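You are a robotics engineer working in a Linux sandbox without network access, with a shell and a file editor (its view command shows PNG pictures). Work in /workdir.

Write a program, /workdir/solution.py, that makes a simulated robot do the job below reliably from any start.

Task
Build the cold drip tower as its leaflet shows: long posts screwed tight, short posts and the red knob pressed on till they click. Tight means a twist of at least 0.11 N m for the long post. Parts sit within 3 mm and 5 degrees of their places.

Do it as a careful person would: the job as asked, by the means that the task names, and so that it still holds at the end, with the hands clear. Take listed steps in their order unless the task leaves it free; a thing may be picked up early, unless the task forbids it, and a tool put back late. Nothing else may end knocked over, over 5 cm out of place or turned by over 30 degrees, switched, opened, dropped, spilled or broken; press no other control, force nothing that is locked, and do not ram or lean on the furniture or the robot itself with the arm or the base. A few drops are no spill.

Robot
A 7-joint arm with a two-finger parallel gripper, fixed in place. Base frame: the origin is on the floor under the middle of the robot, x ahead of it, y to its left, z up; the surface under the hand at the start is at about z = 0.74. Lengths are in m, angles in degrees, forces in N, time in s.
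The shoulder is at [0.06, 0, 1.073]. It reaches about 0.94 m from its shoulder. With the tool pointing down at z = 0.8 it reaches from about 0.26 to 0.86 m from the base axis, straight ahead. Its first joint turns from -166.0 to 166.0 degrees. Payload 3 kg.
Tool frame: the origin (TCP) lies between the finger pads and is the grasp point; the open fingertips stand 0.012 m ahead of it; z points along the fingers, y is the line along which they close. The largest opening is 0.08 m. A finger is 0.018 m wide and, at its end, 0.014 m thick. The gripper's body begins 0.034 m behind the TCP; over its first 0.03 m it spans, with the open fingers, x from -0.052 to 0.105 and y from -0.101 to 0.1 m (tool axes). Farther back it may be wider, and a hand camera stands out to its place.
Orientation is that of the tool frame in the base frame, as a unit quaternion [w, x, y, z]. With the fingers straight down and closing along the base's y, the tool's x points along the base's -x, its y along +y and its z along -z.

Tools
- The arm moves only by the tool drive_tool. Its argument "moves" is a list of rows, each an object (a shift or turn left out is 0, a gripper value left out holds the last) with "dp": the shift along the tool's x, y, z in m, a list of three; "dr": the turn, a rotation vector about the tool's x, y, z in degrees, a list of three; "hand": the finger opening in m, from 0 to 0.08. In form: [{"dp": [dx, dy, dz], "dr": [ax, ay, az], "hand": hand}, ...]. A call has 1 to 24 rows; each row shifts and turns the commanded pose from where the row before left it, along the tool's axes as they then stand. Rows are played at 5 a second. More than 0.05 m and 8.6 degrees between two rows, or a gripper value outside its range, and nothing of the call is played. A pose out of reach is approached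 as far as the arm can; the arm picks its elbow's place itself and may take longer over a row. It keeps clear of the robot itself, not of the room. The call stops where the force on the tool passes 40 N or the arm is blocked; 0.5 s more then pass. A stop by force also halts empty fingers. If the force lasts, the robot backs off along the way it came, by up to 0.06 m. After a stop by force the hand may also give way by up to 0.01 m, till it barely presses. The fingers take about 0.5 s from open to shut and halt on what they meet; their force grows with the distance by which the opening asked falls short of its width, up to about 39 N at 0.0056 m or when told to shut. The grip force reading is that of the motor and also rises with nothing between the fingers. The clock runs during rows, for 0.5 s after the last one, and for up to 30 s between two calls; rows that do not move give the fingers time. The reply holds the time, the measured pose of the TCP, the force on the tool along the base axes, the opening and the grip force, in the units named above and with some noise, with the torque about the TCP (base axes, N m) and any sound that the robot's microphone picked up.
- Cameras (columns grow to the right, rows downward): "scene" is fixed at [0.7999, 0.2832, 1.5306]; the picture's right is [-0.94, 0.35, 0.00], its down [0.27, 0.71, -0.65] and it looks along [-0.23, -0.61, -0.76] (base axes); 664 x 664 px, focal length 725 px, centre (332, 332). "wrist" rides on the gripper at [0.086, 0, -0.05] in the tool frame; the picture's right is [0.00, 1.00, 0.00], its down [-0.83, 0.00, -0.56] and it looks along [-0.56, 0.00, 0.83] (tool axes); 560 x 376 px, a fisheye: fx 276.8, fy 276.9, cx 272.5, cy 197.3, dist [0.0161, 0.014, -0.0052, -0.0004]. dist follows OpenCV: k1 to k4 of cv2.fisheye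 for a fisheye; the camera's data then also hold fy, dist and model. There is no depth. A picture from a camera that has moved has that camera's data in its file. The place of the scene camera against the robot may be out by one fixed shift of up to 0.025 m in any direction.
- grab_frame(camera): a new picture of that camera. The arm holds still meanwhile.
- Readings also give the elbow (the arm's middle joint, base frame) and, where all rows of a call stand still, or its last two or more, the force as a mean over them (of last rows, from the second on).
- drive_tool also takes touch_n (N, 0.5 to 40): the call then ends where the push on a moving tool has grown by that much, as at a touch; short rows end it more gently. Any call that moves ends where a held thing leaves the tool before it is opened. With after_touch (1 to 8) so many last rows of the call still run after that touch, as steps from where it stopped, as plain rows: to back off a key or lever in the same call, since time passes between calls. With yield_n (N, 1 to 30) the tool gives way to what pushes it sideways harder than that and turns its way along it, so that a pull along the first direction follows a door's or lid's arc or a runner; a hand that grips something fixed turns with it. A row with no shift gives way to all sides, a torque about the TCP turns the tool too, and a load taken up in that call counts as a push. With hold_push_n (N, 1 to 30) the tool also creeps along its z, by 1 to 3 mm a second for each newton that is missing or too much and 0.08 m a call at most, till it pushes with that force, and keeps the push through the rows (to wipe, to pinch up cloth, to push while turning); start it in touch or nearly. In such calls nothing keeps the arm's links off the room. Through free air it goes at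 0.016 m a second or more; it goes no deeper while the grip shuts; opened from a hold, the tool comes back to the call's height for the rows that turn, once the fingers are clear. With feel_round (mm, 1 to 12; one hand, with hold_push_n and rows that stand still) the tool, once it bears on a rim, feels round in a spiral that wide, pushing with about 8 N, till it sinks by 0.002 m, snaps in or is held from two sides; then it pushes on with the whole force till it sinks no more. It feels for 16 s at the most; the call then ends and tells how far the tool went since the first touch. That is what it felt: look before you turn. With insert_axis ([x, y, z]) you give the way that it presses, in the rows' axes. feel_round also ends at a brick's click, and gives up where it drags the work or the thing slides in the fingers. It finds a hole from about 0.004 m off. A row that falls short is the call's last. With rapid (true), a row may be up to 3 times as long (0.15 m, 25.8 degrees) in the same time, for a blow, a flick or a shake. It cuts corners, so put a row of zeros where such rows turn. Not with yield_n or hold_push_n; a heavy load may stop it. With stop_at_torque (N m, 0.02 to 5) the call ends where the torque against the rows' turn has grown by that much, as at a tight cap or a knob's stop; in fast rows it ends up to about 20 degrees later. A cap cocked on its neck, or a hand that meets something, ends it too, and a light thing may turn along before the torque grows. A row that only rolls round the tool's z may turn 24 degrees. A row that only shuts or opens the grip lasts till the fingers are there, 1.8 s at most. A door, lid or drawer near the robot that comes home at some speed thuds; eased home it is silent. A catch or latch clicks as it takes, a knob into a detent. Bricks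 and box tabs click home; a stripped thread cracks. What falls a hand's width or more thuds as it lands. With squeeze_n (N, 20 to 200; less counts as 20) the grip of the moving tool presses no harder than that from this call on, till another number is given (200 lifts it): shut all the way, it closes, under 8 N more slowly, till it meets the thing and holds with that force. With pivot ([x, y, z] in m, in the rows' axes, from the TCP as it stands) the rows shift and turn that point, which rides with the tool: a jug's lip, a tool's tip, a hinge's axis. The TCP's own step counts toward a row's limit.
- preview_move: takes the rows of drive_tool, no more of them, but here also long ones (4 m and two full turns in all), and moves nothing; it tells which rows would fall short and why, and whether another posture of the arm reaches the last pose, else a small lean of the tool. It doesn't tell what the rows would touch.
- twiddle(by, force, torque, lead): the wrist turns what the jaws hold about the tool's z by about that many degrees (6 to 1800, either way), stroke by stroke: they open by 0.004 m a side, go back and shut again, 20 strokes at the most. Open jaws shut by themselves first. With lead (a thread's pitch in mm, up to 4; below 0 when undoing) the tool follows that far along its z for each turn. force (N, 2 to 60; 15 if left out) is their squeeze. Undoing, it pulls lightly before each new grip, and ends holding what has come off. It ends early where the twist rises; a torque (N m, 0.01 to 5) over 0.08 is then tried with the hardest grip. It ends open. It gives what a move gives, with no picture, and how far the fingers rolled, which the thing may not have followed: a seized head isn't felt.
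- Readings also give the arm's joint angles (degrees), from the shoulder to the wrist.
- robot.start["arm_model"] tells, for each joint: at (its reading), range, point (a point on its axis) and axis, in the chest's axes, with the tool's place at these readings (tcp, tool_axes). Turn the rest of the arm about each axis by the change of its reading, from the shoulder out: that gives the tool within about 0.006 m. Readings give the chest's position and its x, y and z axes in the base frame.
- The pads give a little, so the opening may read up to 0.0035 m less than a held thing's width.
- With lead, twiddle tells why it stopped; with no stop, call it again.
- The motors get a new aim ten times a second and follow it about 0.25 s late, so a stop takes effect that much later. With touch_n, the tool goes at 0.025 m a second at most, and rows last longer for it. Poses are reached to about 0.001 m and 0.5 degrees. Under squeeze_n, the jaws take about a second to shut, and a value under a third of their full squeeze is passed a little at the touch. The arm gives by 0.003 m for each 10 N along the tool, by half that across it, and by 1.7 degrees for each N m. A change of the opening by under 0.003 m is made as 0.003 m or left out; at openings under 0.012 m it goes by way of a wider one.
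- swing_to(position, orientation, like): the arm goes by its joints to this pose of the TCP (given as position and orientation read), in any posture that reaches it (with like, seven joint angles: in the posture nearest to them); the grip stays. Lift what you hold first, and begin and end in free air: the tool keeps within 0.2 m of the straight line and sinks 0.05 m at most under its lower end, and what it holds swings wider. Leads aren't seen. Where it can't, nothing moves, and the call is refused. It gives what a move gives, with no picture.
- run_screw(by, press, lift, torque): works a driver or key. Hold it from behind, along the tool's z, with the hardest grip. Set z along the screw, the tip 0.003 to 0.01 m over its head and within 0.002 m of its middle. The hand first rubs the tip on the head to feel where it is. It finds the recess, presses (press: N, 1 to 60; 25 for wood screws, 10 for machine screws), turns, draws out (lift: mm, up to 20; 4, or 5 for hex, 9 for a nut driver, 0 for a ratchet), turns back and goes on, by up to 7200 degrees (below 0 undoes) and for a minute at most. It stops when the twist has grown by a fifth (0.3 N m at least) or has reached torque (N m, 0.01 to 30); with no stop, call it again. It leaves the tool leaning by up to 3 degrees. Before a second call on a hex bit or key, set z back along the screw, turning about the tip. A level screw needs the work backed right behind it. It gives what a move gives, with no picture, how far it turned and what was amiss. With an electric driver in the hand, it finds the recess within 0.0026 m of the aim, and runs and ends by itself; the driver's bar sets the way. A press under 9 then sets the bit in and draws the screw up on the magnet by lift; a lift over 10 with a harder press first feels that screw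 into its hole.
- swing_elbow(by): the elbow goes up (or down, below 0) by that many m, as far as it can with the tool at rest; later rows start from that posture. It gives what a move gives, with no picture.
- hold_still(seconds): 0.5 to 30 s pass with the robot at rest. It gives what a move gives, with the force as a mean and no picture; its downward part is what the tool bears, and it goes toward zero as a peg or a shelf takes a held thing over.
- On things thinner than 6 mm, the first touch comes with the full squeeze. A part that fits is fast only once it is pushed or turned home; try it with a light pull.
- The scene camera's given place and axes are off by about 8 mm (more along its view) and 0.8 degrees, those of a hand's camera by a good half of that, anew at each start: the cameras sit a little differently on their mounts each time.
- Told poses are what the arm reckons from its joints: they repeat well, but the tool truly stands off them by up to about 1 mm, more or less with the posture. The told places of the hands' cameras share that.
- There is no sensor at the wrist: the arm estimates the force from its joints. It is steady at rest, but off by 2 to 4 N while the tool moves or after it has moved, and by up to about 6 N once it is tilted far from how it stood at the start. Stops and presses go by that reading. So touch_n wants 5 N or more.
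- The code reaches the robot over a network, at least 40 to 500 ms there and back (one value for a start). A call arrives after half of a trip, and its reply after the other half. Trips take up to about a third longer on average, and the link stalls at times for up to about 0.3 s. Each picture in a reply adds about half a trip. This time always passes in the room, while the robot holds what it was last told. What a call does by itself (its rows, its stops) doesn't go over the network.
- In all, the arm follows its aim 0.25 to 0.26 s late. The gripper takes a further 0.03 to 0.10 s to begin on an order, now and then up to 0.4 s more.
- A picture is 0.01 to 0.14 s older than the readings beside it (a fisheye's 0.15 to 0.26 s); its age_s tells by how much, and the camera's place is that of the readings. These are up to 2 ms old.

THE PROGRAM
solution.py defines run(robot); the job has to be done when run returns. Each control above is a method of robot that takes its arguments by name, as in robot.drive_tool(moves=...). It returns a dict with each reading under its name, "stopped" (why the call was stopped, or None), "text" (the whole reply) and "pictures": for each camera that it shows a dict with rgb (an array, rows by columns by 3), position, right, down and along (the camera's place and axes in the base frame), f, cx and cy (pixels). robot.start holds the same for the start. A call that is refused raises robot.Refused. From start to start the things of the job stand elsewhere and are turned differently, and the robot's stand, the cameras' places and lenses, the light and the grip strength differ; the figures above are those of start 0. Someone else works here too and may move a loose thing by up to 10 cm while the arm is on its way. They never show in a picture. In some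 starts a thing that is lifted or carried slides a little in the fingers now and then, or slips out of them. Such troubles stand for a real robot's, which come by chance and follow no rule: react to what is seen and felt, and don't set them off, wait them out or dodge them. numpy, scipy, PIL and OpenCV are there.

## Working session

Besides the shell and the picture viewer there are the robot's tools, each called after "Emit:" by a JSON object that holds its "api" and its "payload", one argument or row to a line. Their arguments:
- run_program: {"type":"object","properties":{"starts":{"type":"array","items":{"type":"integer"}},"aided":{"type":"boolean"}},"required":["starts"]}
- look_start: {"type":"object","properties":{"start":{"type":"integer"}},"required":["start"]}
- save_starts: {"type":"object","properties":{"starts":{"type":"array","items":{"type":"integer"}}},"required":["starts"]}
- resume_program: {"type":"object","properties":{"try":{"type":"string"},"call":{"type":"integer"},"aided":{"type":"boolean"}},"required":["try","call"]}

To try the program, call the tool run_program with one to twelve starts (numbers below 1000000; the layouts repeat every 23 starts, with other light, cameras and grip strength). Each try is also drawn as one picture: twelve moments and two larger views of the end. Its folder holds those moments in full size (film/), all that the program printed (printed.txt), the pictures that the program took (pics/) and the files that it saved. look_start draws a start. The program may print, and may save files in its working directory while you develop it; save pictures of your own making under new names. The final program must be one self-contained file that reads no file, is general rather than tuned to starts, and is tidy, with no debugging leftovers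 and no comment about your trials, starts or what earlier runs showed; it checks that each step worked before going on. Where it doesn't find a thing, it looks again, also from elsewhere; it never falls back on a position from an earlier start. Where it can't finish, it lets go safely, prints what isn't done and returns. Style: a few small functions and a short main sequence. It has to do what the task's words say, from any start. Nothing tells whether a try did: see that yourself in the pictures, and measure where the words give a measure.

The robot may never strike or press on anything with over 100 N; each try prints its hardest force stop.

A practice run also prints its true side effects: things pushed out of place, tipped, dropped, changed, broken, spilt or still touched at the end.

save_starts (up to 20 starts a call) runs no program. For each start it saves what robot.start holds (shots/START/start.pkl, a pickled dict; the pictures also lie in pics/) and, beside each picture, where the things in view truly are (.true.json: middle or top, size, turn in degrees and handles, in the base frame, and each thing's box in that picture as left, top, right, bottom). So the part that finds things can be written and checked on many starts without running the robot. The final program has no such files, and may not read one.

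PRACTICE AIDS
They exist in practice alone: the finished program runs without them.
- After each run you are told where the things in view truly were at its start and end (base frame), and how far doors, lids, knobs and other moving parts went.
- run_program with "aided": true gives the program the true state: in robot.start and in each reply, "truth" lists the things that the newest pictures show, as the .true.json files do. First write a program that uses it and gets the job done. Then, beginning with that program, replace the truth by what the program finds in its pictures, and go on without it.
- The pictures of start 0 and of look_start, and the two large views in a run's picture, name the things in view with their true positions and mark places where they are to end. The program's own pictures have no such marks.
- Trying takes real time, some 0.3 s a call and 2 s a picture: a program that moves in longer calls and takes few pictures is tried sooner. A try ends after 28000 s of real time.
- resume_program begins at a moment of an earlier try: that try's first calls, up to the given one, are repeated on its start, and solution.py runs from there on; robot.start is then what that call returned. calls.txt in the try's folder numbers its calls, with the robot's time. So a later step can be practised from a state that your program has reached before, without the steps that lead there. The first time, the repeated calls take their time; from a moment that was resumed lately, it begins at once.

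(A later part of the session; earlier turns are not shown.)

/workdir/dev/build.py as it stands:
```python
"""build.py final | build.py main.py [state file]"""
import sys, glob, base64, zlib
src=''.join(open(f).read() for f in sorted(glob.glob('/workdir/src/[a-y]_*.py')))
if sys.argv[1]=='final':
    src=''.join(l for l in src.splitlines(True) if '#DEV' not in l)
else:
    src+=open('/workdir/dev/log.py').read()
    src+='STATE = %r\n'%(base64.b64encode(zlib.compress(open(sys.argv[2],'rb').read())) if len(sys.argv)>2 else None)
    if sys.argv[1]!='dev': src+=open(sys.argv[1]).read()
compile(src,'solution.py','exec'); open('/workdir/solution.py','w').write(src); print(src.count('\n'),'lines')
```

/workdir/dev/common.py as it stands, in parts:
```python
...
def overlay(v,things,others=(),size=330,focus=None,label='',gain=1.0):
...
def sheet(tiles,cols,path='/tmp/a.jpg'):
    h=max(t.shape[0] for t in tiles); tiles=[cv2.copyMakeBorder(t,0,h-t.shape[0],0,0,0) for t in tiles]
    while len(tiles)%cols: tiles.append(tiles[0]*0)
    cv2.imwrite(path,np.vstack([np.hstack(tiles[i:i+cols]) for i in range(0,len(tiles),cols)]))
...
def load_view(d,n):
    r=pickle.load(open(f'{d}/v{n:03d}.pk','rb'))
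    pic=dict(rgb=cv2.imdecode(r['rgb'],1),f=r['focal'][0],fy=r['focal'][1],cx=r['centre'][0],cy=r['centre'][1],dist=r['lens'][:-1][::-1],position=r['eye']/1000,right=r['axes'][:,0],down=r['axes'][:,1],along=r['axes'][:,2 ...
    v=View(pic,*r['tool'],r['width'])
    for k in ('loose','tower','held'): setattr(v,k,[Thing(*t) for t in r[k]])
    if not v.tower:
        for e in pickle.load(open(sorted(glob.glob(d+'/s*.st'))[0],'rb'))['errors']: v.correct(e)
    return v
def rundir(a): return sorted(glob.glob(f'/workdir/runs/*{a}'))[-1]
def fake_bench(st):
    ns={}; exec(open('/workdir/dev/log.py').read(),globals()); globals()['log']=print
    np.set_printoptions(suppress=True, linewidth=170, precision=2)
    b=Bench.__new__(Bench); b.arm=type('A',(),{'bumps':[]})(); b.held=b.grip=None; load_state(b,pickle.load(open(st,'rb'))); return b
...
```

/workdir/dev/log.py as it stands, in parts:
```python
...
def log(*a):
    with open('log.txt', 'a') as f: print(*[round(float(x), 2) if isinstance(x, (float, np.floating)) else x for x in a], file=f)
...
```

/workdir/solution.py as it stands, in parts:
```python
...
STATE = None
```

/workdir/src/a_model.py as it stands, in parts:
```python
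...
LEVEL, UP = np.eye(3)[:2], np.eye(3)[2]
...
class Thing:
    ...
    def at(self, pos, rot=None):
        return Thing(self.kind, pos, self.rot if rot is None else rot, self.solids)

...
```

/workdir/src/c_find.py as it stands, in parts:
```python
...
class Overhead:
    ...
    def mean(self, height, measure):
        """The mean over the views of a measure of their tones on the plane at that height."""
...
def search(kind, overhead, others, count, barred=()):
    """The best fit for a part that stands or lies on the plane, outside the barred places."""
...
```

Emit:
{"api": "save_starts", "payload": {
  "starts": [1000,1001,1002,1003,1004,1005,1006,1007,1008,1009,1010,1011,1012,1013,1014,1015,1016,1017,1018,1019]
}}

```text
shots/1000: start.pkl, pics/000_scene.true.json, pics/000_wrist.true.json
shots/1001: start.pkl, pics/000_scene.true.json, pics/000_wrist.true.json
shots/1002: start.pkl, pics/000_scene.true.json, pics/000_wrist.true.json
shots/1003: start.pkl, pics/000_scene.true.json, pics/000_wrist.true.json
shots/1004: start.pkl, pics/000_scene.true.json, pics/000_wrist.true.json
shots/1005: start.pkl, pics/000_scene.true.json, pics/000_wrist.true.json
shots/1006: start.pkl, pics/000_scene.true.json, pics/000_wrist.true.json
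shots/1007: start.pkl, pics/000_scene.true.json, pics/000_wrist.true.json
shots/1008: start.pkl, pics/000_scene.true.json, pics/000_wrist.true.json
shots/1009: start.pkl, pics/000_scene.true.json, pics/000_wrist.true.json
shots/1010: start.pkl, pics/000_scene.true.json, pics/000_wrist.true.json
shots/1011: start.pkl, pics/000_scene.true.json, pics/000_wrist.true.json
shots/1012: start.pkl, pics/000_scene.true.json, pics/000_wrist.true.json
shots/1013: start.pkl, pics/000_scene.true.json, pics/000_wrist.true.json
shots/1014: start.pkl, pics/000_scene.true.json, pics/000_wrist.true.json
shots/1015: start.pkl, pics/000_scene.true.json, pics/000_wrist.true.json
shots/1016: start.pkl, pics/000_scene.true.json, pics/000_wrist.true.json
shots/1017: start.pkl, pics/000_scene.true.json, pics/000_wrist.true.json
shots/1018: start.pkl, pics/000_scene.true.json, pics/000_wrist.true.json
shots/1019: start.pkl, pics/000_scene.true.json, pics/000_wrist.true.json
```

Emit:
{"api": "save_starts", "payload": {
  "starts": [1020,1021,1022,1023,1024,1025,1026,1027,1028,1029,1030,1031,1032,1033,1034,1035,1036,1037,1038,1039]
}}

```text
shots/1020: start.pkl, pics/000_scene.true.json, pics/000_wrist.true.json
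shots/1021: start.pkl, pics/000_scene.true.json, pics/000_wrist.true.json
shots/1022: start.pkl, pics/000_scene.true.json, pics/000_wrist.true.json
shots/1023: start.pkl, pics/000_scene.true.json, pics/000_wrist.true.json
shots/1024: start.pkl, pics/000_scene.true.json, pics/000_wrist.true.json
shots/1025: start.pkl, pics/000_scene.true.json, pics/000_wrist.true.json
shots/1026: start.pkl, pics/000_scene.true.json, pics/000_wrist.true.json
shots/1027: start.pkl, pics/000_scene.true.json, pics/000_wrist.true.json
shots/1028: start.pkl, pics/000_scene.true.json, pics/000_wrist.true.json
shots/1029: start.pkl, pics/000_scene.true.json, pics/000_wrist.true.json
shots/1030: start.pkl, pics/000_scene.true.json, pics/000_wrist.true.json
shots/1031: start.pkl, pics/000_scene.true.json, pics/000_wrist.true.json
shots/1032: start.pkl, pics/000_scene.true.json, pics/000_wrist.true.json
shots/1033: start.pkl, pics/000_scene.true.json, pics/000_wrist.true.json
shots/1034: start.pkl, pics/000_scene.true.json, pics/000_wrist.true.json
shots/1035: start.pkl, pics/000_scene.true.json, pics/000_wrist.true.json
shots/1036: start.pkl, pics/000_scene.true.json, pics/000_wrist.true.json
shots/1037: start.pkl, pics/000_scene.true.json, pics/000_wrist.true.json
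shots/1038: start.pkl, pics/000_scene.true.json, pics/000_wrist.true.json
shots/1039: start.pkl, pics/000_scene.true.json, pics/000_wrist.true.json
```

Emit:
{"api": "save_starts", "payload": {
  "starts": [1040,1041,1042,1043,1044,1045,1046,1047,1048,1049,1050,1051,1052,1053,1054,1055,1056,1057,1058,1059]
}}

```text
shots/1040: start.pkl, pics/000_scene.true.json, pics/000_wrist.true.json
shots/1041: start.pkl, pics/000_scene.true.json, pics/000_wrist.true.json
shots/1042: start.pkl, pics/000_scene.true.json, pics/000_wrist.true.json
shots/1043: start.pkl, pics/000_scene.true.json, pics/000_wrist.true.json
shots/1044: start.pkl, pics/000_scene.true.json, pics/000_wrist.true.json
shots/1045: start.pkl, pics/000_scene.true.json, pics/000_wrist.true.json
shots/1046: start.pkl, pics/000_scene.true.json, pics/000_wrist.true.json
shots/1047: start.pkl, pics/000_scene.true.json, pics/000_wrist.true.json
shots/1048: start.pkl, pics/000_scene.true.json, pics/000_wrist.true.json
shots/1049: start.pkl, pics/000_scene.true.json, pics/000_wrist.true.json
shots/1050: start.pkl, pics/000_scene.true.json, pics/000_wrist.true.json
shots/1051: start.pkl, pics/000_scene.true.json, pics/000_wrist.true.json
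shots/1052: start.pkl, pics/000_scene.true.json, pics/000_wrist.true.json
shots/1053: start.pkl, pics/000_scene.true.json, pics/000_wrist.true.json
shots/1054: start.pkl, pics/000_scene.true.json, pics/000_wrist.true.json
shots/1055: start.pkl, pics/000_scene.true.json, pics/000_wrist.true.json
shots/1056: start.pkl, pics/000_scene.true.json, pics/000_wrist.true.json
shots/1057: start.pkl, pics/000_scene.true.json, pics/000_wrist.true.json
shots/1058: start.pkl, pics/000_scene.true.json, pics/000_wrist.true.json
shots/1059: start.pkl, pics/000_scene.true.json, pics/000_wrist.true.json
```

Emit:
{"api": "save_starts", "payload": {
  "starts": [1060,1061,1062,1063,1064,1065,1066,1067,1068,1069,1070,1071,1072,1073,1074,1075,1076,1077,1078,1079]
}}

```text
shots/1060: start.pkl, pics/000_scene.true.json, pics/000_wrist.true.json
shots/1061: start.pkl, pics/000_scene.true.json, pics/000_wrist.true.json
shots/1062: start.pkl, pics/000_scene.true.json, pics/000_wrist.true.json
shots/1063: start.pkl, pics/000_scene.true.json, pics/000_wrist.true.json
shots/1064: start.pkl, pics/000_scene.true.json, pics/000_wrist.true.json
shots/1065: start.pkl, pics/000_scene.true.json, pics/000_wrist.true.json
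shots/1066: start.pkl, pics/000_scene.true.json, pics/000_wrist.true.json
shots/1067: start.pkl, pics/000_scene.true.json, pics/000_wrist.true.json
shots/1068: start.pkl, pics/000_scene.true.json, pics/000_wrist.true.json
shots/1069: start.pkl, pics/000_scene.true.json, pics/000_wrist.true.json
shots/1070: start.pkl, pics/000_scene.true.json, pics/000_wrist.true.json
shots/1071: start.pkl, pics/000_scene.true.json, pics/000_wrist.true.json
shots/1072: start.pkl, pics/000_scene.true.json, pics/000_wrist.true.json
shots/1073: start.pkl, pics/000_scene.true.json, pics/000_wrist.true.json
shots/1074: start.pkl, pics/000_scene.true.json, pics/000_wrist.true.json
shots/1075: start.pkl, pics/000_scene.true.json, pics/000_wrist.true.json
shots/1076: start.pkl, pics/000_scene.true.json, pics/000_wrist.true.json
shots/1077: start.pkl, pics/000_scene.true.json, pics/000_wrist.true.json
shots/1078: start.pkl, pics/000_scene.true.json, pics/000_wrist.true.json
shots/1079: start.pkl, pics/000_scene.true.json, pics/000_wrist.true.json
```

Emit:
{"api": "save_starts", "payload": {
  "starts": [1080,1081,1082,1083,1084,1085,1086,1087,1088,1089,1090,1091,1092,1093,1094,1095,1096,1097,1098,1099]
}}

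```text
shots/1080: start.pkl, pics/000_scene.true.json, pics/000_wrist.true.json
shots/1081: start.pkl, pics/000_scene.true.json, pics/000_wrist.true.json
shots/1082: start.pkl, pics/000_scene.true.json, pics/000_wrist.true.json
shots/1083: start.pkl, pics/000_scene.true.json, pics/000_wrist.true.json
shots/1084: start.pkl, pics/000_scene.true.json, pics/000_wrist.true.json
shots/1085: start.pkl, pics/000_scene.true.json, pics/000_wrist.true.json
shots/1086: start.pkl, pics/000_scene.true.json, pics/000_wrist.true.json
shots/1087: start.pkl, pics/000_scene.true.json, pics/000_wrist.true.json
shots/1088: start.pkl, pics/000_scene.true.json, pics/000_wrist.true.json
shots/1089: start.pkl, pics/000_scene.true.json, pics/000_wrist.true.json
shots/1090: start.pkl, pics/000_scene.true.json, pics/000_wrist.true.json
shots/1091: start.pkl, pics/000_scene.true.json, pics/000_wrist.true.json
shots/1092: start.pkl, pics/000_scene.true.json, pics/000_wrist.true.json
shots/1093: start.pkl, pics/000_scene.true.json, pics/000_wrist.true.json
shots/1094: start.pkl, pics/000_scene.true.json, pics/000_wrist.true.json
shots/1095: start.pkl, pics/000_scene.true.json, pics/000_wrist.true.json
shots/1096: start.pkl, pics/000_scene.true.json, pics/000_wrist.true.json
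shots/1097: start.pkl, pics/000_scene.true.json, pics/000_wrist.true.json
shots/1098: start.pkl, pics/000_scene.true.json, pics/000_wrist.true.json
shots/1099: start.pkl, pics/000_scene.true.json, pics/000_wrist.true.json
```

Emit:
{"api": "save_starts", "payload": {
  "starts": [1100,1101,1102,1103,1104,1105,1106,1107,1108,1109,1110,1111,1112,1113,1114,1115,1116,1117,1118,454]
}}

```text
shots/1100: start.pkl, pics/000_scene.true.json, pics/000_wrist.true.json
shots/1101: start.pkl, pics/000_scene.true.json, pics/000_wrist.true.json
shots/1102: start.pkl, pics/000_scene.true.json, pics/000_wrist.true.json
shots/1103: start.pkl, pics/000_scene.true.json, pics/000_wrist.true.json
shots/1104: start.pkl, pics/000_scene.true.json, pics/000_wrist.true.json
shots/1105: start.pkl, pics/000_scene.true.json, pics/000_wrist.true.json
shots/1106: start.pkl, pics/000_scene.true.json, pics/000_wrist.true.json
shots/1107: start.pkl, pics/000_scene.true.json, pics/000_wrist.true.json
shots/1108: start.pkl, pics/000_scene.true.json, pics/000_wrist.true.json
shots/1109: start.pkl, pics/000_scene.true.json, pics/000_wrist.true.json
shots/1110: start.pkl, pics/000_scene.true.json, pics/000_wrist.true.json
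shots/1111: start.pkl, pics/000_scene.true.json, pics/000_wrist.true.json
shots/1112: start.pkl, pics/000_scene.true.json, pics/000_wrist.true.json
shots/1113: start.pkl, pics/000_scene.true.json, pics/000_wrist.true.json
shots/1114: start.pkl, pics/000_scene.true.json, pics/000_wrist.true.json
shots/1115: start.pkl, pics/000_scene.true.json, pics/000_wrist.true.json
shots/1116: start.pkl, pics/000_scene.true.json, pics/000_wrist.true.json
shots/1117: start.pkl, pics/000_scene.true.json, pics/000_wrist.true.json
shots/1118: start.pkl, pics/000_scene.true.json, pics/000_wrist.true.json
shots/454: start.pkl, pics/000_scene.true.json, pics/000_wrist.true.json
```

```bash
cd /workdir && cat > dev/screen.py <<'E'
import glob,cv2,numpy as np
R=[]
for d in sorted(glob.glob('/workdir/shots/1???'))+['/workdir/shots/454']:
    im=cv2.imread(d+'/pics/000_wrist.png')[:,:,::-1].astype('f4'); m=im[20:-90,60:-60]; t=np.log(cv2.GaussianBlur(m,(0,0),1)+25).reshape(-1,3)
    s=t[t.max(1)<5.6]; g=s[np.argsort(np.ptp(s,axis=1))[:len(s)//4]]; c=np.median(g-g[:,1:2],0)
    l=np.log(im[...,1]+25); noise=np.median(abs(cv2.Laplacian(l,cv2.CV_32F))[20:-90,60:-60])
    gr=lambda x:np.percentile(np.hypot(*np.gradient(x))[270:,100:-100],99.3)
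    R.append([int(d.split('/')[-1]),np.median(m[...,1]),(m.max(2)>248).mean(),c[0],c[2],noise,gr(l)/gr(cv2.GaussianBlur(l,(0,0),2))])
R=np.array(R)
for i,n in enumerate(['median','burnt','r-g','b-g','noise','sharp'],1):
    o=np.argsort(R[:,i]); f=lambda I:' '.join('%d:%.3g'%(R[j,0],R[j,i]) for j in I)
    print(n,'med %.3g'%np.median(R[:,i]),'| low',f(o[:4]),'| high',f(o[-5:]))
E
python dev/screen.py; python dev/build.py dev
```

```text
median med 149 | low 1003:112 1090:117 1051:118 1063:118 | high 1075:175 1096:180 1062:183 1040:185 454:253
burnt med 0 | low 1000:0 1001:0 1003:0 1004:0 | high 1064:0.00475 1117:0.00763 1096:0.00984 1028:0.0148 454:0.677
r-g med -0.00506 | low 1019:-0.114 1082:-0.0742 1095:-0.0587 1089:-0.0573 | high 1022:0.0467 1117:0.0472 1113:0.0528 1001:0.0563 1071:0.071
b-g med -0.0126 | low 1117:-0.0715 1051:-0.0663 1114:-0.0645 1028:-0.0607 | high 1080:0.0281 1082:0.0289 1115:0.0329 1048:0.0329 1096:0.043
noise med 0.0165 | low 1062:0.00887 1075:0.00978 1085:0.00995 1031:0.00997 | high 1045:0.0318 1011:0.0322 1118:0.0347 1114:0.0349 1016:0.0384
sharp med 2.52 | low 1071:1.87 1070:2.01 1024:2.04 1079:2.04 | high 1077:3.28 1094:3.36 1012:3.39 1080:3.39 1106:3.44
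1939 lines
```

Emit:
{"api": "run_program", "payload": {
  "starts": [454,1003,1019,1071,1016,1117]
}}

```text
start 454: the program ran to its end; ended at 2935 s after 1182 calls; force stops 0; side effects: none; picture: runs/063_start454/film.png
truly, at the start (base frame, m): drip tower base middle [0.678, 0.163, 0.758], turned -90.0 degrees; cork coaster middle [0.507, 0.245, 0.744], turned -77.0 degrees; glass carafe middle [0.453, 0.412, 0.77], turned 121.0 degrees; carafe collar middle [0.696, 0.547, 0.748], turned -129.0 degrees; large shelf middle [0.67, -0.023, 0.75], turned -4.0 degrees; amber grounds glass middle [0.529, 0.144, 0.768], turned 148.0 degrees; filter disc middle [0.818, 0.426, 0.761], turned 105.0 degrees; spreader dish middle [0.566, 0.519, 0.747], turned 143.0 degrees; small shelf middle [0.809, 0.316, 0.745], turned -87.0 degrees; blue water glass middle [0.702, 0.315, 0.768], turned -86.0 degrees; valve rod middle [0.684, -0.17, 0.781], turned -101.0 degrees; water glass lid middle [0.468, -0.057, 0.747], turned -119.0 degrees; long post middle [0.801, 0.029, 0.799], turned 86.0 degrees; long post middle [0.886, -0.016, 0.799], turned 61.0 degrees; long post middle [0.859, -0.101, 0.799], turned 103.0 degrees; long post middle [0.738, -0.183, 0.799], turned 99.0 degrees
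truly, at the end (base frame, m): drip tower base middle [0.678, 0.163, 0.758], turned -90.0 degrees; cork coaster middle [0.678, 0.163, 0.766], turned -77.0 degrees; glass carafe middle [0.678, 0.163, 0.8], turned 90.0 degrees; large shelf middle [0.677, 0.163, 0.878], turned 0.0 degrees; amber grounds glass middle [0.677, 0.164, 0.885], turned -164.0 degrees; spreader dish middle [0.677, 0.164, 0.915], turned 119.0 degrees; small shelf middle [0.677, 0.164, 0.946], turned -90.0 degrees; blue water glass middle [0.678, 0.165, 0.963], turned 48.0 degrees; valve rod middle [0.683, 0.166, 0.974], turned -72.0 degrees; water glass lid middle [0.468, -0.057, 0.747], turned -119.0 degrees; long post middle [0.626, 0.214, 0.822], turned 116.0 degrees; long post middle [0.627, 0.112, 0.822], turned 113.0 degrees; long post middle [0.729, 0.112, 0.822], turned 120.0 degrees; long post middle [0.728, 0.214, 0.822], turned 138.0 degrees; short post middle [0.71, 0.13, 0.916], turned 154.0 degrees; short post middle [0.71, 0.196, 0.916], turned 80.0 degrees
A mishap: a part has slipped from the fingers.
A mishap: the rod leans.
A mishap: the hand cannot get at the rod.
A mishap: the hand cannot get at the rod.
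A mishap: the hand cannot get at the rod.
A mishap: the hand cannot get at the rod.
A mishap: the hand cannot get at the rod.
A mishap: the rod is not to be seen.
A mishap: the rod is not to be seen.
A mishap: the rod is not to be seen.
Stopped: the rod could not be put in.
Not done: rod, lid, knob, last check.

start 1003: the program ran to its end; ended at 1207 s after 497 calls; force stops 0; side effects: none; picture: runs/063_start1003/film.png
truly, at the start (base frame, m): drip tower base middle [0.651, 0.097, 0.758], turned -10.0 degrees; cork coaster middle [0.451, 0.073, 0.744], turned -67.0 degrees; glass carafe middle [0.402, 0.196, 0.77], turned -4.0 degrees; carafe collar middle [0.699, 0.513, 0.748], turned 151.0 degrees; large shelf middle [0.656, -0.078, 0.75], turned -88.0 degrees; amber grounds glass middle [0.561, 0.232, 0.768], turned -10.0 degrees; filter disc middle [0.464, 0.315, 0.761], turned -76.0 degrees; spreader dish middle [0.541, 0.342, 0.747], turned 43.0 degrees; small shelf middle [0.596, 0.456, 0.745], turned 96.0 degrees; blue water glass middle [0.694, 0.329, 0.768], turned 145.0 degrees; valve rod middle [0.687, -0.195, 0.781], turned -102.0 degrees; water glass lid middle [0.568, -0.292, 0.747], turned -8.0 degrees; long post middle [0.874, 0.064, 0.799], turned 66.0 degrees; long post middle [0.802, -0.007, 0.799], turned 108.0 degrees; long post middle [0.755, -0.071, 0.799], turned 94.0 degrees; long post middle [0.81, -0.092, 0.799], turned 114.0 degrees
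truly, at the end (base frame, m): drip tower base middle [0.65, 0.096, 0.758], turned -10.0 degrees; cork coaster middle [0.651, 0.096, 0.766], turned -62.0 degrees; glass carafe middle [0.651, 0.097, 0.8], turned -29.0 degrees; large shelf middle [0.65, 0.096, 0.878], turned -100.0 degrees; amber grounds glass middle [0.651, 0.096, 0.885], turned -35.0 degrees; spreader dish middle [0.652, 0.096, 0.915], turned 19.0 degrees; small shelf middle [0.651, 0.096, 0.946], turned 80.0 degrees; blue water glass middle [0.651, 0.096, 0.963], turned 135.0 degrees; water glass lid middle [0.651, 0.096, 0.992], turned 27.0 degrees; long post middle [0.692, 0.037, 0.822], turned 90.0 degrees; long post middle [0.609, 0.155, 0.822], turned 118.0 degrees; long post middle [0.709, 0.138, 0.822], turned 132.0 degrees; long post middle [0.591, 0.055, 0.822], turned 139.0 degrees; short post middle [0.677, 0.058, 0.916], turned 165.0 degrees; short post middle [0.623, 0.134, 0.916], turned 161.0 degrees; short post middle [0.688, 0.123, 0.916], turned 81.0 degrees
The tower is built.

start 1019: the program ran to its end; ended at 1189 s after 480 calls; force stops 0; side effects: none; picture: runs/063_start1019/film.png
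truly, at the start (base frame, m): drip tower base middle [0.636, 0.171, 0.758], turned -77.0 degrees; cork coaster middle [0.476, 0.433, 0.744], turned -91.0 degrees; glass carafe middle [0.77, 0.26, 0.77], turned -20.0 degrees; carafe collar middle [0.395, 0.483, 0.748], turned -139.0 degrees; large shelf middle [0.632, -0.033, 0.75], turned -95.0 degrees; amber grounds glass middle [0.628, 0.322, 0.768], turned -114.0 degrees; filter disc middle [0.456, 0.265, 0.761], turned -18.0 degrees; spreader dish middle [0.774, 0.518, 0.747], turned 84.0 degrees; small shelf middle [0.74, 0.387, 0.745], turned 65.0 degrees; blue water glass middle [0.563, 0.433, 0.768], turned -22.0 degrees; valve rod middle [0.599, -0.151, 0.781], turned -110.0 degrees; water glass lid middle [0.85, -0.148, 0.747], turned 156.0 degrees; long post middle [0.767, 0.108, 0.799], turned 67.0 degrees; long post middle [0.839, 0.033, 0.799], turned 92.0 degrees; long post middle [0.806, -0.045, 0.799], turned 121.0 degrees; long post middle [0.724, -0.187, 0.799], turned 78.0 degrees
truly, at the end (base frame, m): drip tower base middle [0.635, 0.17, 0.758], turned -76.0 degrees; cork coaster middle [0.635, 0.169, 0.766], turned -167.0 degrees; glass carafe middle [0.636, 0.169, 0.8], turned 9.0 degrees; large shelf middle [0.636, 0.169, 0.878], turned -77.0 degrees; amber grounds glass middle [0.636, 0.169, 0.885], turned 4.0 degrees; spreader dish middle [0.636, 0.169, 0.915], turned -99.0 degrees; small shelf middle [0.637, 0.169, 0.946], turned 103.0 degrees; blue water glass middle [0.636, 0.169, 0.963], turned -24.0 degrees; water glass lid middle [0.636, 0.169, 0.992], turned -178.0 degrees; long post middle [0.598, 0.108, 0.822], turned 50.0 degrees; long post middle [0.697, 0.132, 0.822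], turned 99.0 degrees; long post middle [0.574, 0.208, 0.822], turned 154.0 degrees; short post middle [0.611, 0.13, 0.916], turned 98.0 degrees; short post middle [0.675, 0.145, 0.916], turned 21.0 degrees; short post middle [0.596, 0.194, 0.916], turned -3.0 degrees; valve knob middle [0.635, 0.169, 1.01], turned -136.0 degrees
A mishap: a part has slipped from the fingers.
The tower is built.

start 1071: the program ran to its end; ended at 1209 s after 489 calls; force stops 1, the hardest at 40 N; side effects: none; picture: runs/063_start1071/film.png
truly, at the start (base frame, m): drip tower base middle [0.625, 0.221, 0.758], turned -91.0 degrees; cork coaster middle [0.752, 0.194, 0.744], turned 151.0 degrees; glass carafe middle [0.412, 0.254, 0.77], turned -169.0 degrees; carafe collar middle [0.533, 0.566, 0.748], turned -78.0 degrees; large shelf middle [0.669, -0.003, 0.75], turned -90.0 degrees; amber grounds glass middle [0.583, 0.427, 0.768], turned -170.0 degrees; filter disc middle [0.538, 0.34, 0.761], turned -114.0 degrees; spreader dish middle [0.675, 0.624, 0.747], turned -36.0 degrees; small shelf middle [0.74, 0.37, 0.745], turned -132.0 degrees; blue water glass middle [0.693, 0.483, 0.768], turned -158.0 degrees; valve rod middle [0.681, -0.116, 0.781], turned -123.0 degrees; water glass lid middle [0.402, 0.084, 0.747], turned -103.0 degrees; long post middle [0.803, 0.093, 0.799], turned 85.0 degrees; long post middle [0.779, -0.006, 0.799], turned 72.0 degrees; long post middle [0.861, 0.043, 0.799], turned 78.0 degrees; long post middle [0.897, -0.065, 0.799], turned 98.0 degrees
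truly, at the end (base frame, m): drip tower base middle [0.625, 0.219, 0.758], turned -91.0 degrees; cork coaster middle [0.625, 0.219, 0.766], turned -135.0 degrees; glass carafe middle [0.625, 0.22, 0.8], turned 175.0 degrees; large shelf middle [0.624, 0.219, 0.878], turned 89.0 degrees; amber grounds glass middle [0.624, 0.219, 0.885], turned 173.0 degrees; spreader dish middle [0.625, 0.219, 0.915], turned 158.0 degrees; small shelf middle [0.623, 0.219, 0.946], turned 179.0 degrees; blue water glass middle [0.623, 0.219, 0.963], turned -158.0 degrees; water glass lid middle [0.623, 0.22, 0.992], turned -88.0 degrees; long post middle [0.573, 0.17, 0.822], turned 105.0 degrees; long post middle [0.677, 0.269, 0.822], turned 105.0 degrees; long post middle [0.575, 0.272, 0.822], turned 69.0 degrees; long post middle [0.675, 0.167, 0.822], turned -133.0 degrees; short post middle [0.658, 0.251, 0.916], turned 112.0 degrees; short post middle [0.592, 0.252, 0.916], turned 20.0 degrees; short post middle [0.656, 0.185, 0.916], turned -159.0 degrees
The tower is built.

start 1016: the program ran to its end; ended at 1188 s after 443 calls; force stops 0; side effects: none; picture: runs/063_start1016/film.png
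truly, at the start (base frame, m): drip tower base middle [0.714, 0.15, 0.758], turned -167.0 degrees; cork coaster middle [0.421, 0.29, 0.744], turned 64.0 degrees; glass carafe middle [0.466, 0.182, 0.77], turned 39.0 degrees; carafe collar middle [0.442, 0.384, 0.748], turned -32.0 degrees; large shelf middle [0.637, -0.023, 0.75], turned -81.0 degrees; amber grounds glass middle [0.578, 0.253, 0.768], turned -79.0 degrees; filter disc middle [0.551, 0.164, 0.761], turned 152.0 degrees; spreader dish middle [0.701, 0.496, 0.747], turned 63.0 degrees; small shelf middle [0.677, 0.347, 0.745], turned 102.0 degrees; blue water glass middle [0.569, 0.462, 0.768], turned -8.0 degrees; valve rod middle [0.676, -0.155, 0.781], turned -112.0 degrees; water glass lid middle [0.672, -0.262, 0.747], turned 143.0 degrees; long post middle [0.795, 0.036, 0.799], turned 113.0 degrees; long post middle [0.827, -0.017, 0.799], turned 86.0 degrees; long post middle [0.83, -0.092, 0.799], turned 79.0 degrees; long post middle [0.758, -0.206, 0.799], turned 56.0 degrees
truly, at the end (base frame, m): drip tower base middle [0.714, 0.15, 0.758], turned -167.0 degrees; cork coaster middle [0.715, 0.15, 0.766], turned 32.0 degrees; glass carafe middle [0.715, 0.15, 0.8], turned 22.0 degrees; carafe collar middle [0.715, 0.15, 0.831], turned -64.0 degrees; large shelf middle [0.715, 0.15, 0.878], turned -167.0 degrees; amber grounds glass middle [0.715, 0.15, 0.885], turned -126.0 degrees; spreader dish middle [0.715, 0.15, 0.915], turned 48.0 degrees; small shelf middle [0.715, 0.151, 0.946], turned 103.0 degrees; blue water glass middle [0.714, 0.151, 0.963], turned -10.0 degrees; water glass lid middle [0.713, 0.15, 0.992], turned -174.0 degrees; long post middle [0.676, 0.089, 0.822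], turned 103.0 degrees; long post middle [0.775, 0.112, 0.822], turned 101.0 degrees; long post middle [0.653, 0.189, 0.822], turned 113.0 degrees; long post middle [0.752, 0.211, 0.822], turned 89.0 degrees; short post middle [0.69, 0.111, 0.916], turned 35.0 degrees; short post middle [0.675, 0.175, 0.916], turned -141.0 degrees
The tower is built.

start 1117: the program ran to its end; ended at 1381 s after 576 calls; force stops 0; side effects: none; picture: runs/063_start1117/film.png
truly, at the start (base frame, m): drip tower base middle [0.625, 0.221, 0.758], turned -91.0 degrees; cork coaster middle [0.752, 0.195, 0.744], turned 151.0 degrees; glass carafe middle [0.412, 0.254, 0.77], turned -169.0 degrees; carafe collar middle [0.533, 0.566, 0.748], turned -78.0 degrees; large shelf middle [0.669, -0.002, 0.75], turned -90.0 degrees; amber grounds glass middle [0.583, 0.427, 0.768], turned -170.0 degrees; filter disc middle [0.538, 0.34, 0.761], turned -114.0 degrees; spreader dish middle [0.674, 0.624, 0.747], turned -35.0 degrees; small shelf middle [0.74, 0.37, 0.745], turned -132.0 degrees; blue water glass middle [0.693, 0.483, 0.768], turned -158.0 degrees; valve rod middle [0.681, -0.116, 0.781], turned -123.0 degrees; water glass lid middle [0.402, 0.084, 0.747], turned -103.0 degrees; long post middle [0.803, 0.093, 0.799], turned 85.0 degrees; long post middle [0.779, -0.006, 0.799], turned 72.0 degrees; long post middle [0.861, 0.043, 0.799], turned 78.0 degrees; long post middle [0.897, -0.064, 0.799], turned 98.0 degrees
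truly, at the end (base frame, m): drip tower base middle [0.624, 0.219, 0.758], turned -90.0 degrees; cork coaster middle [0.623, 0.219, 0.766], turned -134.0 degrees; glass carafe middle [0.624, 0.219, 0.8], turned 176.0 degrees; carafe collar middle [0.624, 0.218, 0.831], turned -93.0 degrees; large shelf middle [0.623, 0.218, 0.878], turned 90.0 degrees; amber grounds glass middle [0.623, 0.218, 0.885], turned 34.0 degrees; spreader dish middle [0.623, 0.219, 0.915], turned 173.0 degrees; small shelf middle [0.623, 0.218, 0.946], turned -90.0 degrees; blue water glass middle [0.623, 0.219, 0.963], turned -172.0 degrees; water glass lid middle [0.622, 0.219, 0.992], turned -101.0 degrees; long post middle [0.573, 0.168, 0.822], turned 112.0 degrees; long post middle [0.675, 0.27, 0.822], turned 107.0 degrees; long post middle [0.573, 0.27, 0.822], turned 69.0 degrees; long post middle [0.675, 0.168, 0.822], turned -134.0 degrees; short post middle [0.656, 0.185, 0.916], turned -157.0 degrees; short post middle [0.656, 0.251, 0.916], turned 111.0 degrees
A mishap: a part has slipped from the fingers.
A mishap: the amber glass has slipped from the fingers.
A mishap: a part has slipped from the fingers.
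A mishap: a part has slipped from the fingers.
The tower is built.
```

```bash
cd /workdir; cp -r src /tmp/src_057; for d in runs/057_*; do echo "${d##*start} twist $(grep -c 'torque asked' $d/log.txt) click $(grep -c 'SNAP\|CLICK' $d/log.txt) doubt $(grep -c DOUBT $d/log.txt) again $(grep -c AGAIN $d/log.txt) $(grep ^found $d/log.txt | cut -c1-110)"; done
```

```text
runs/057_* twist  click  doubt  again  grep: runs/057_*/log.txt: No such file or directory
grep: runs/057_*/log.txt: No such file or directory
grep: runs/057_*/log.txt: No such file or directory
grep: runs/057_*/log.txt: No such file or directory
grep: runs/057_*/log.txt: No such file or directory
```

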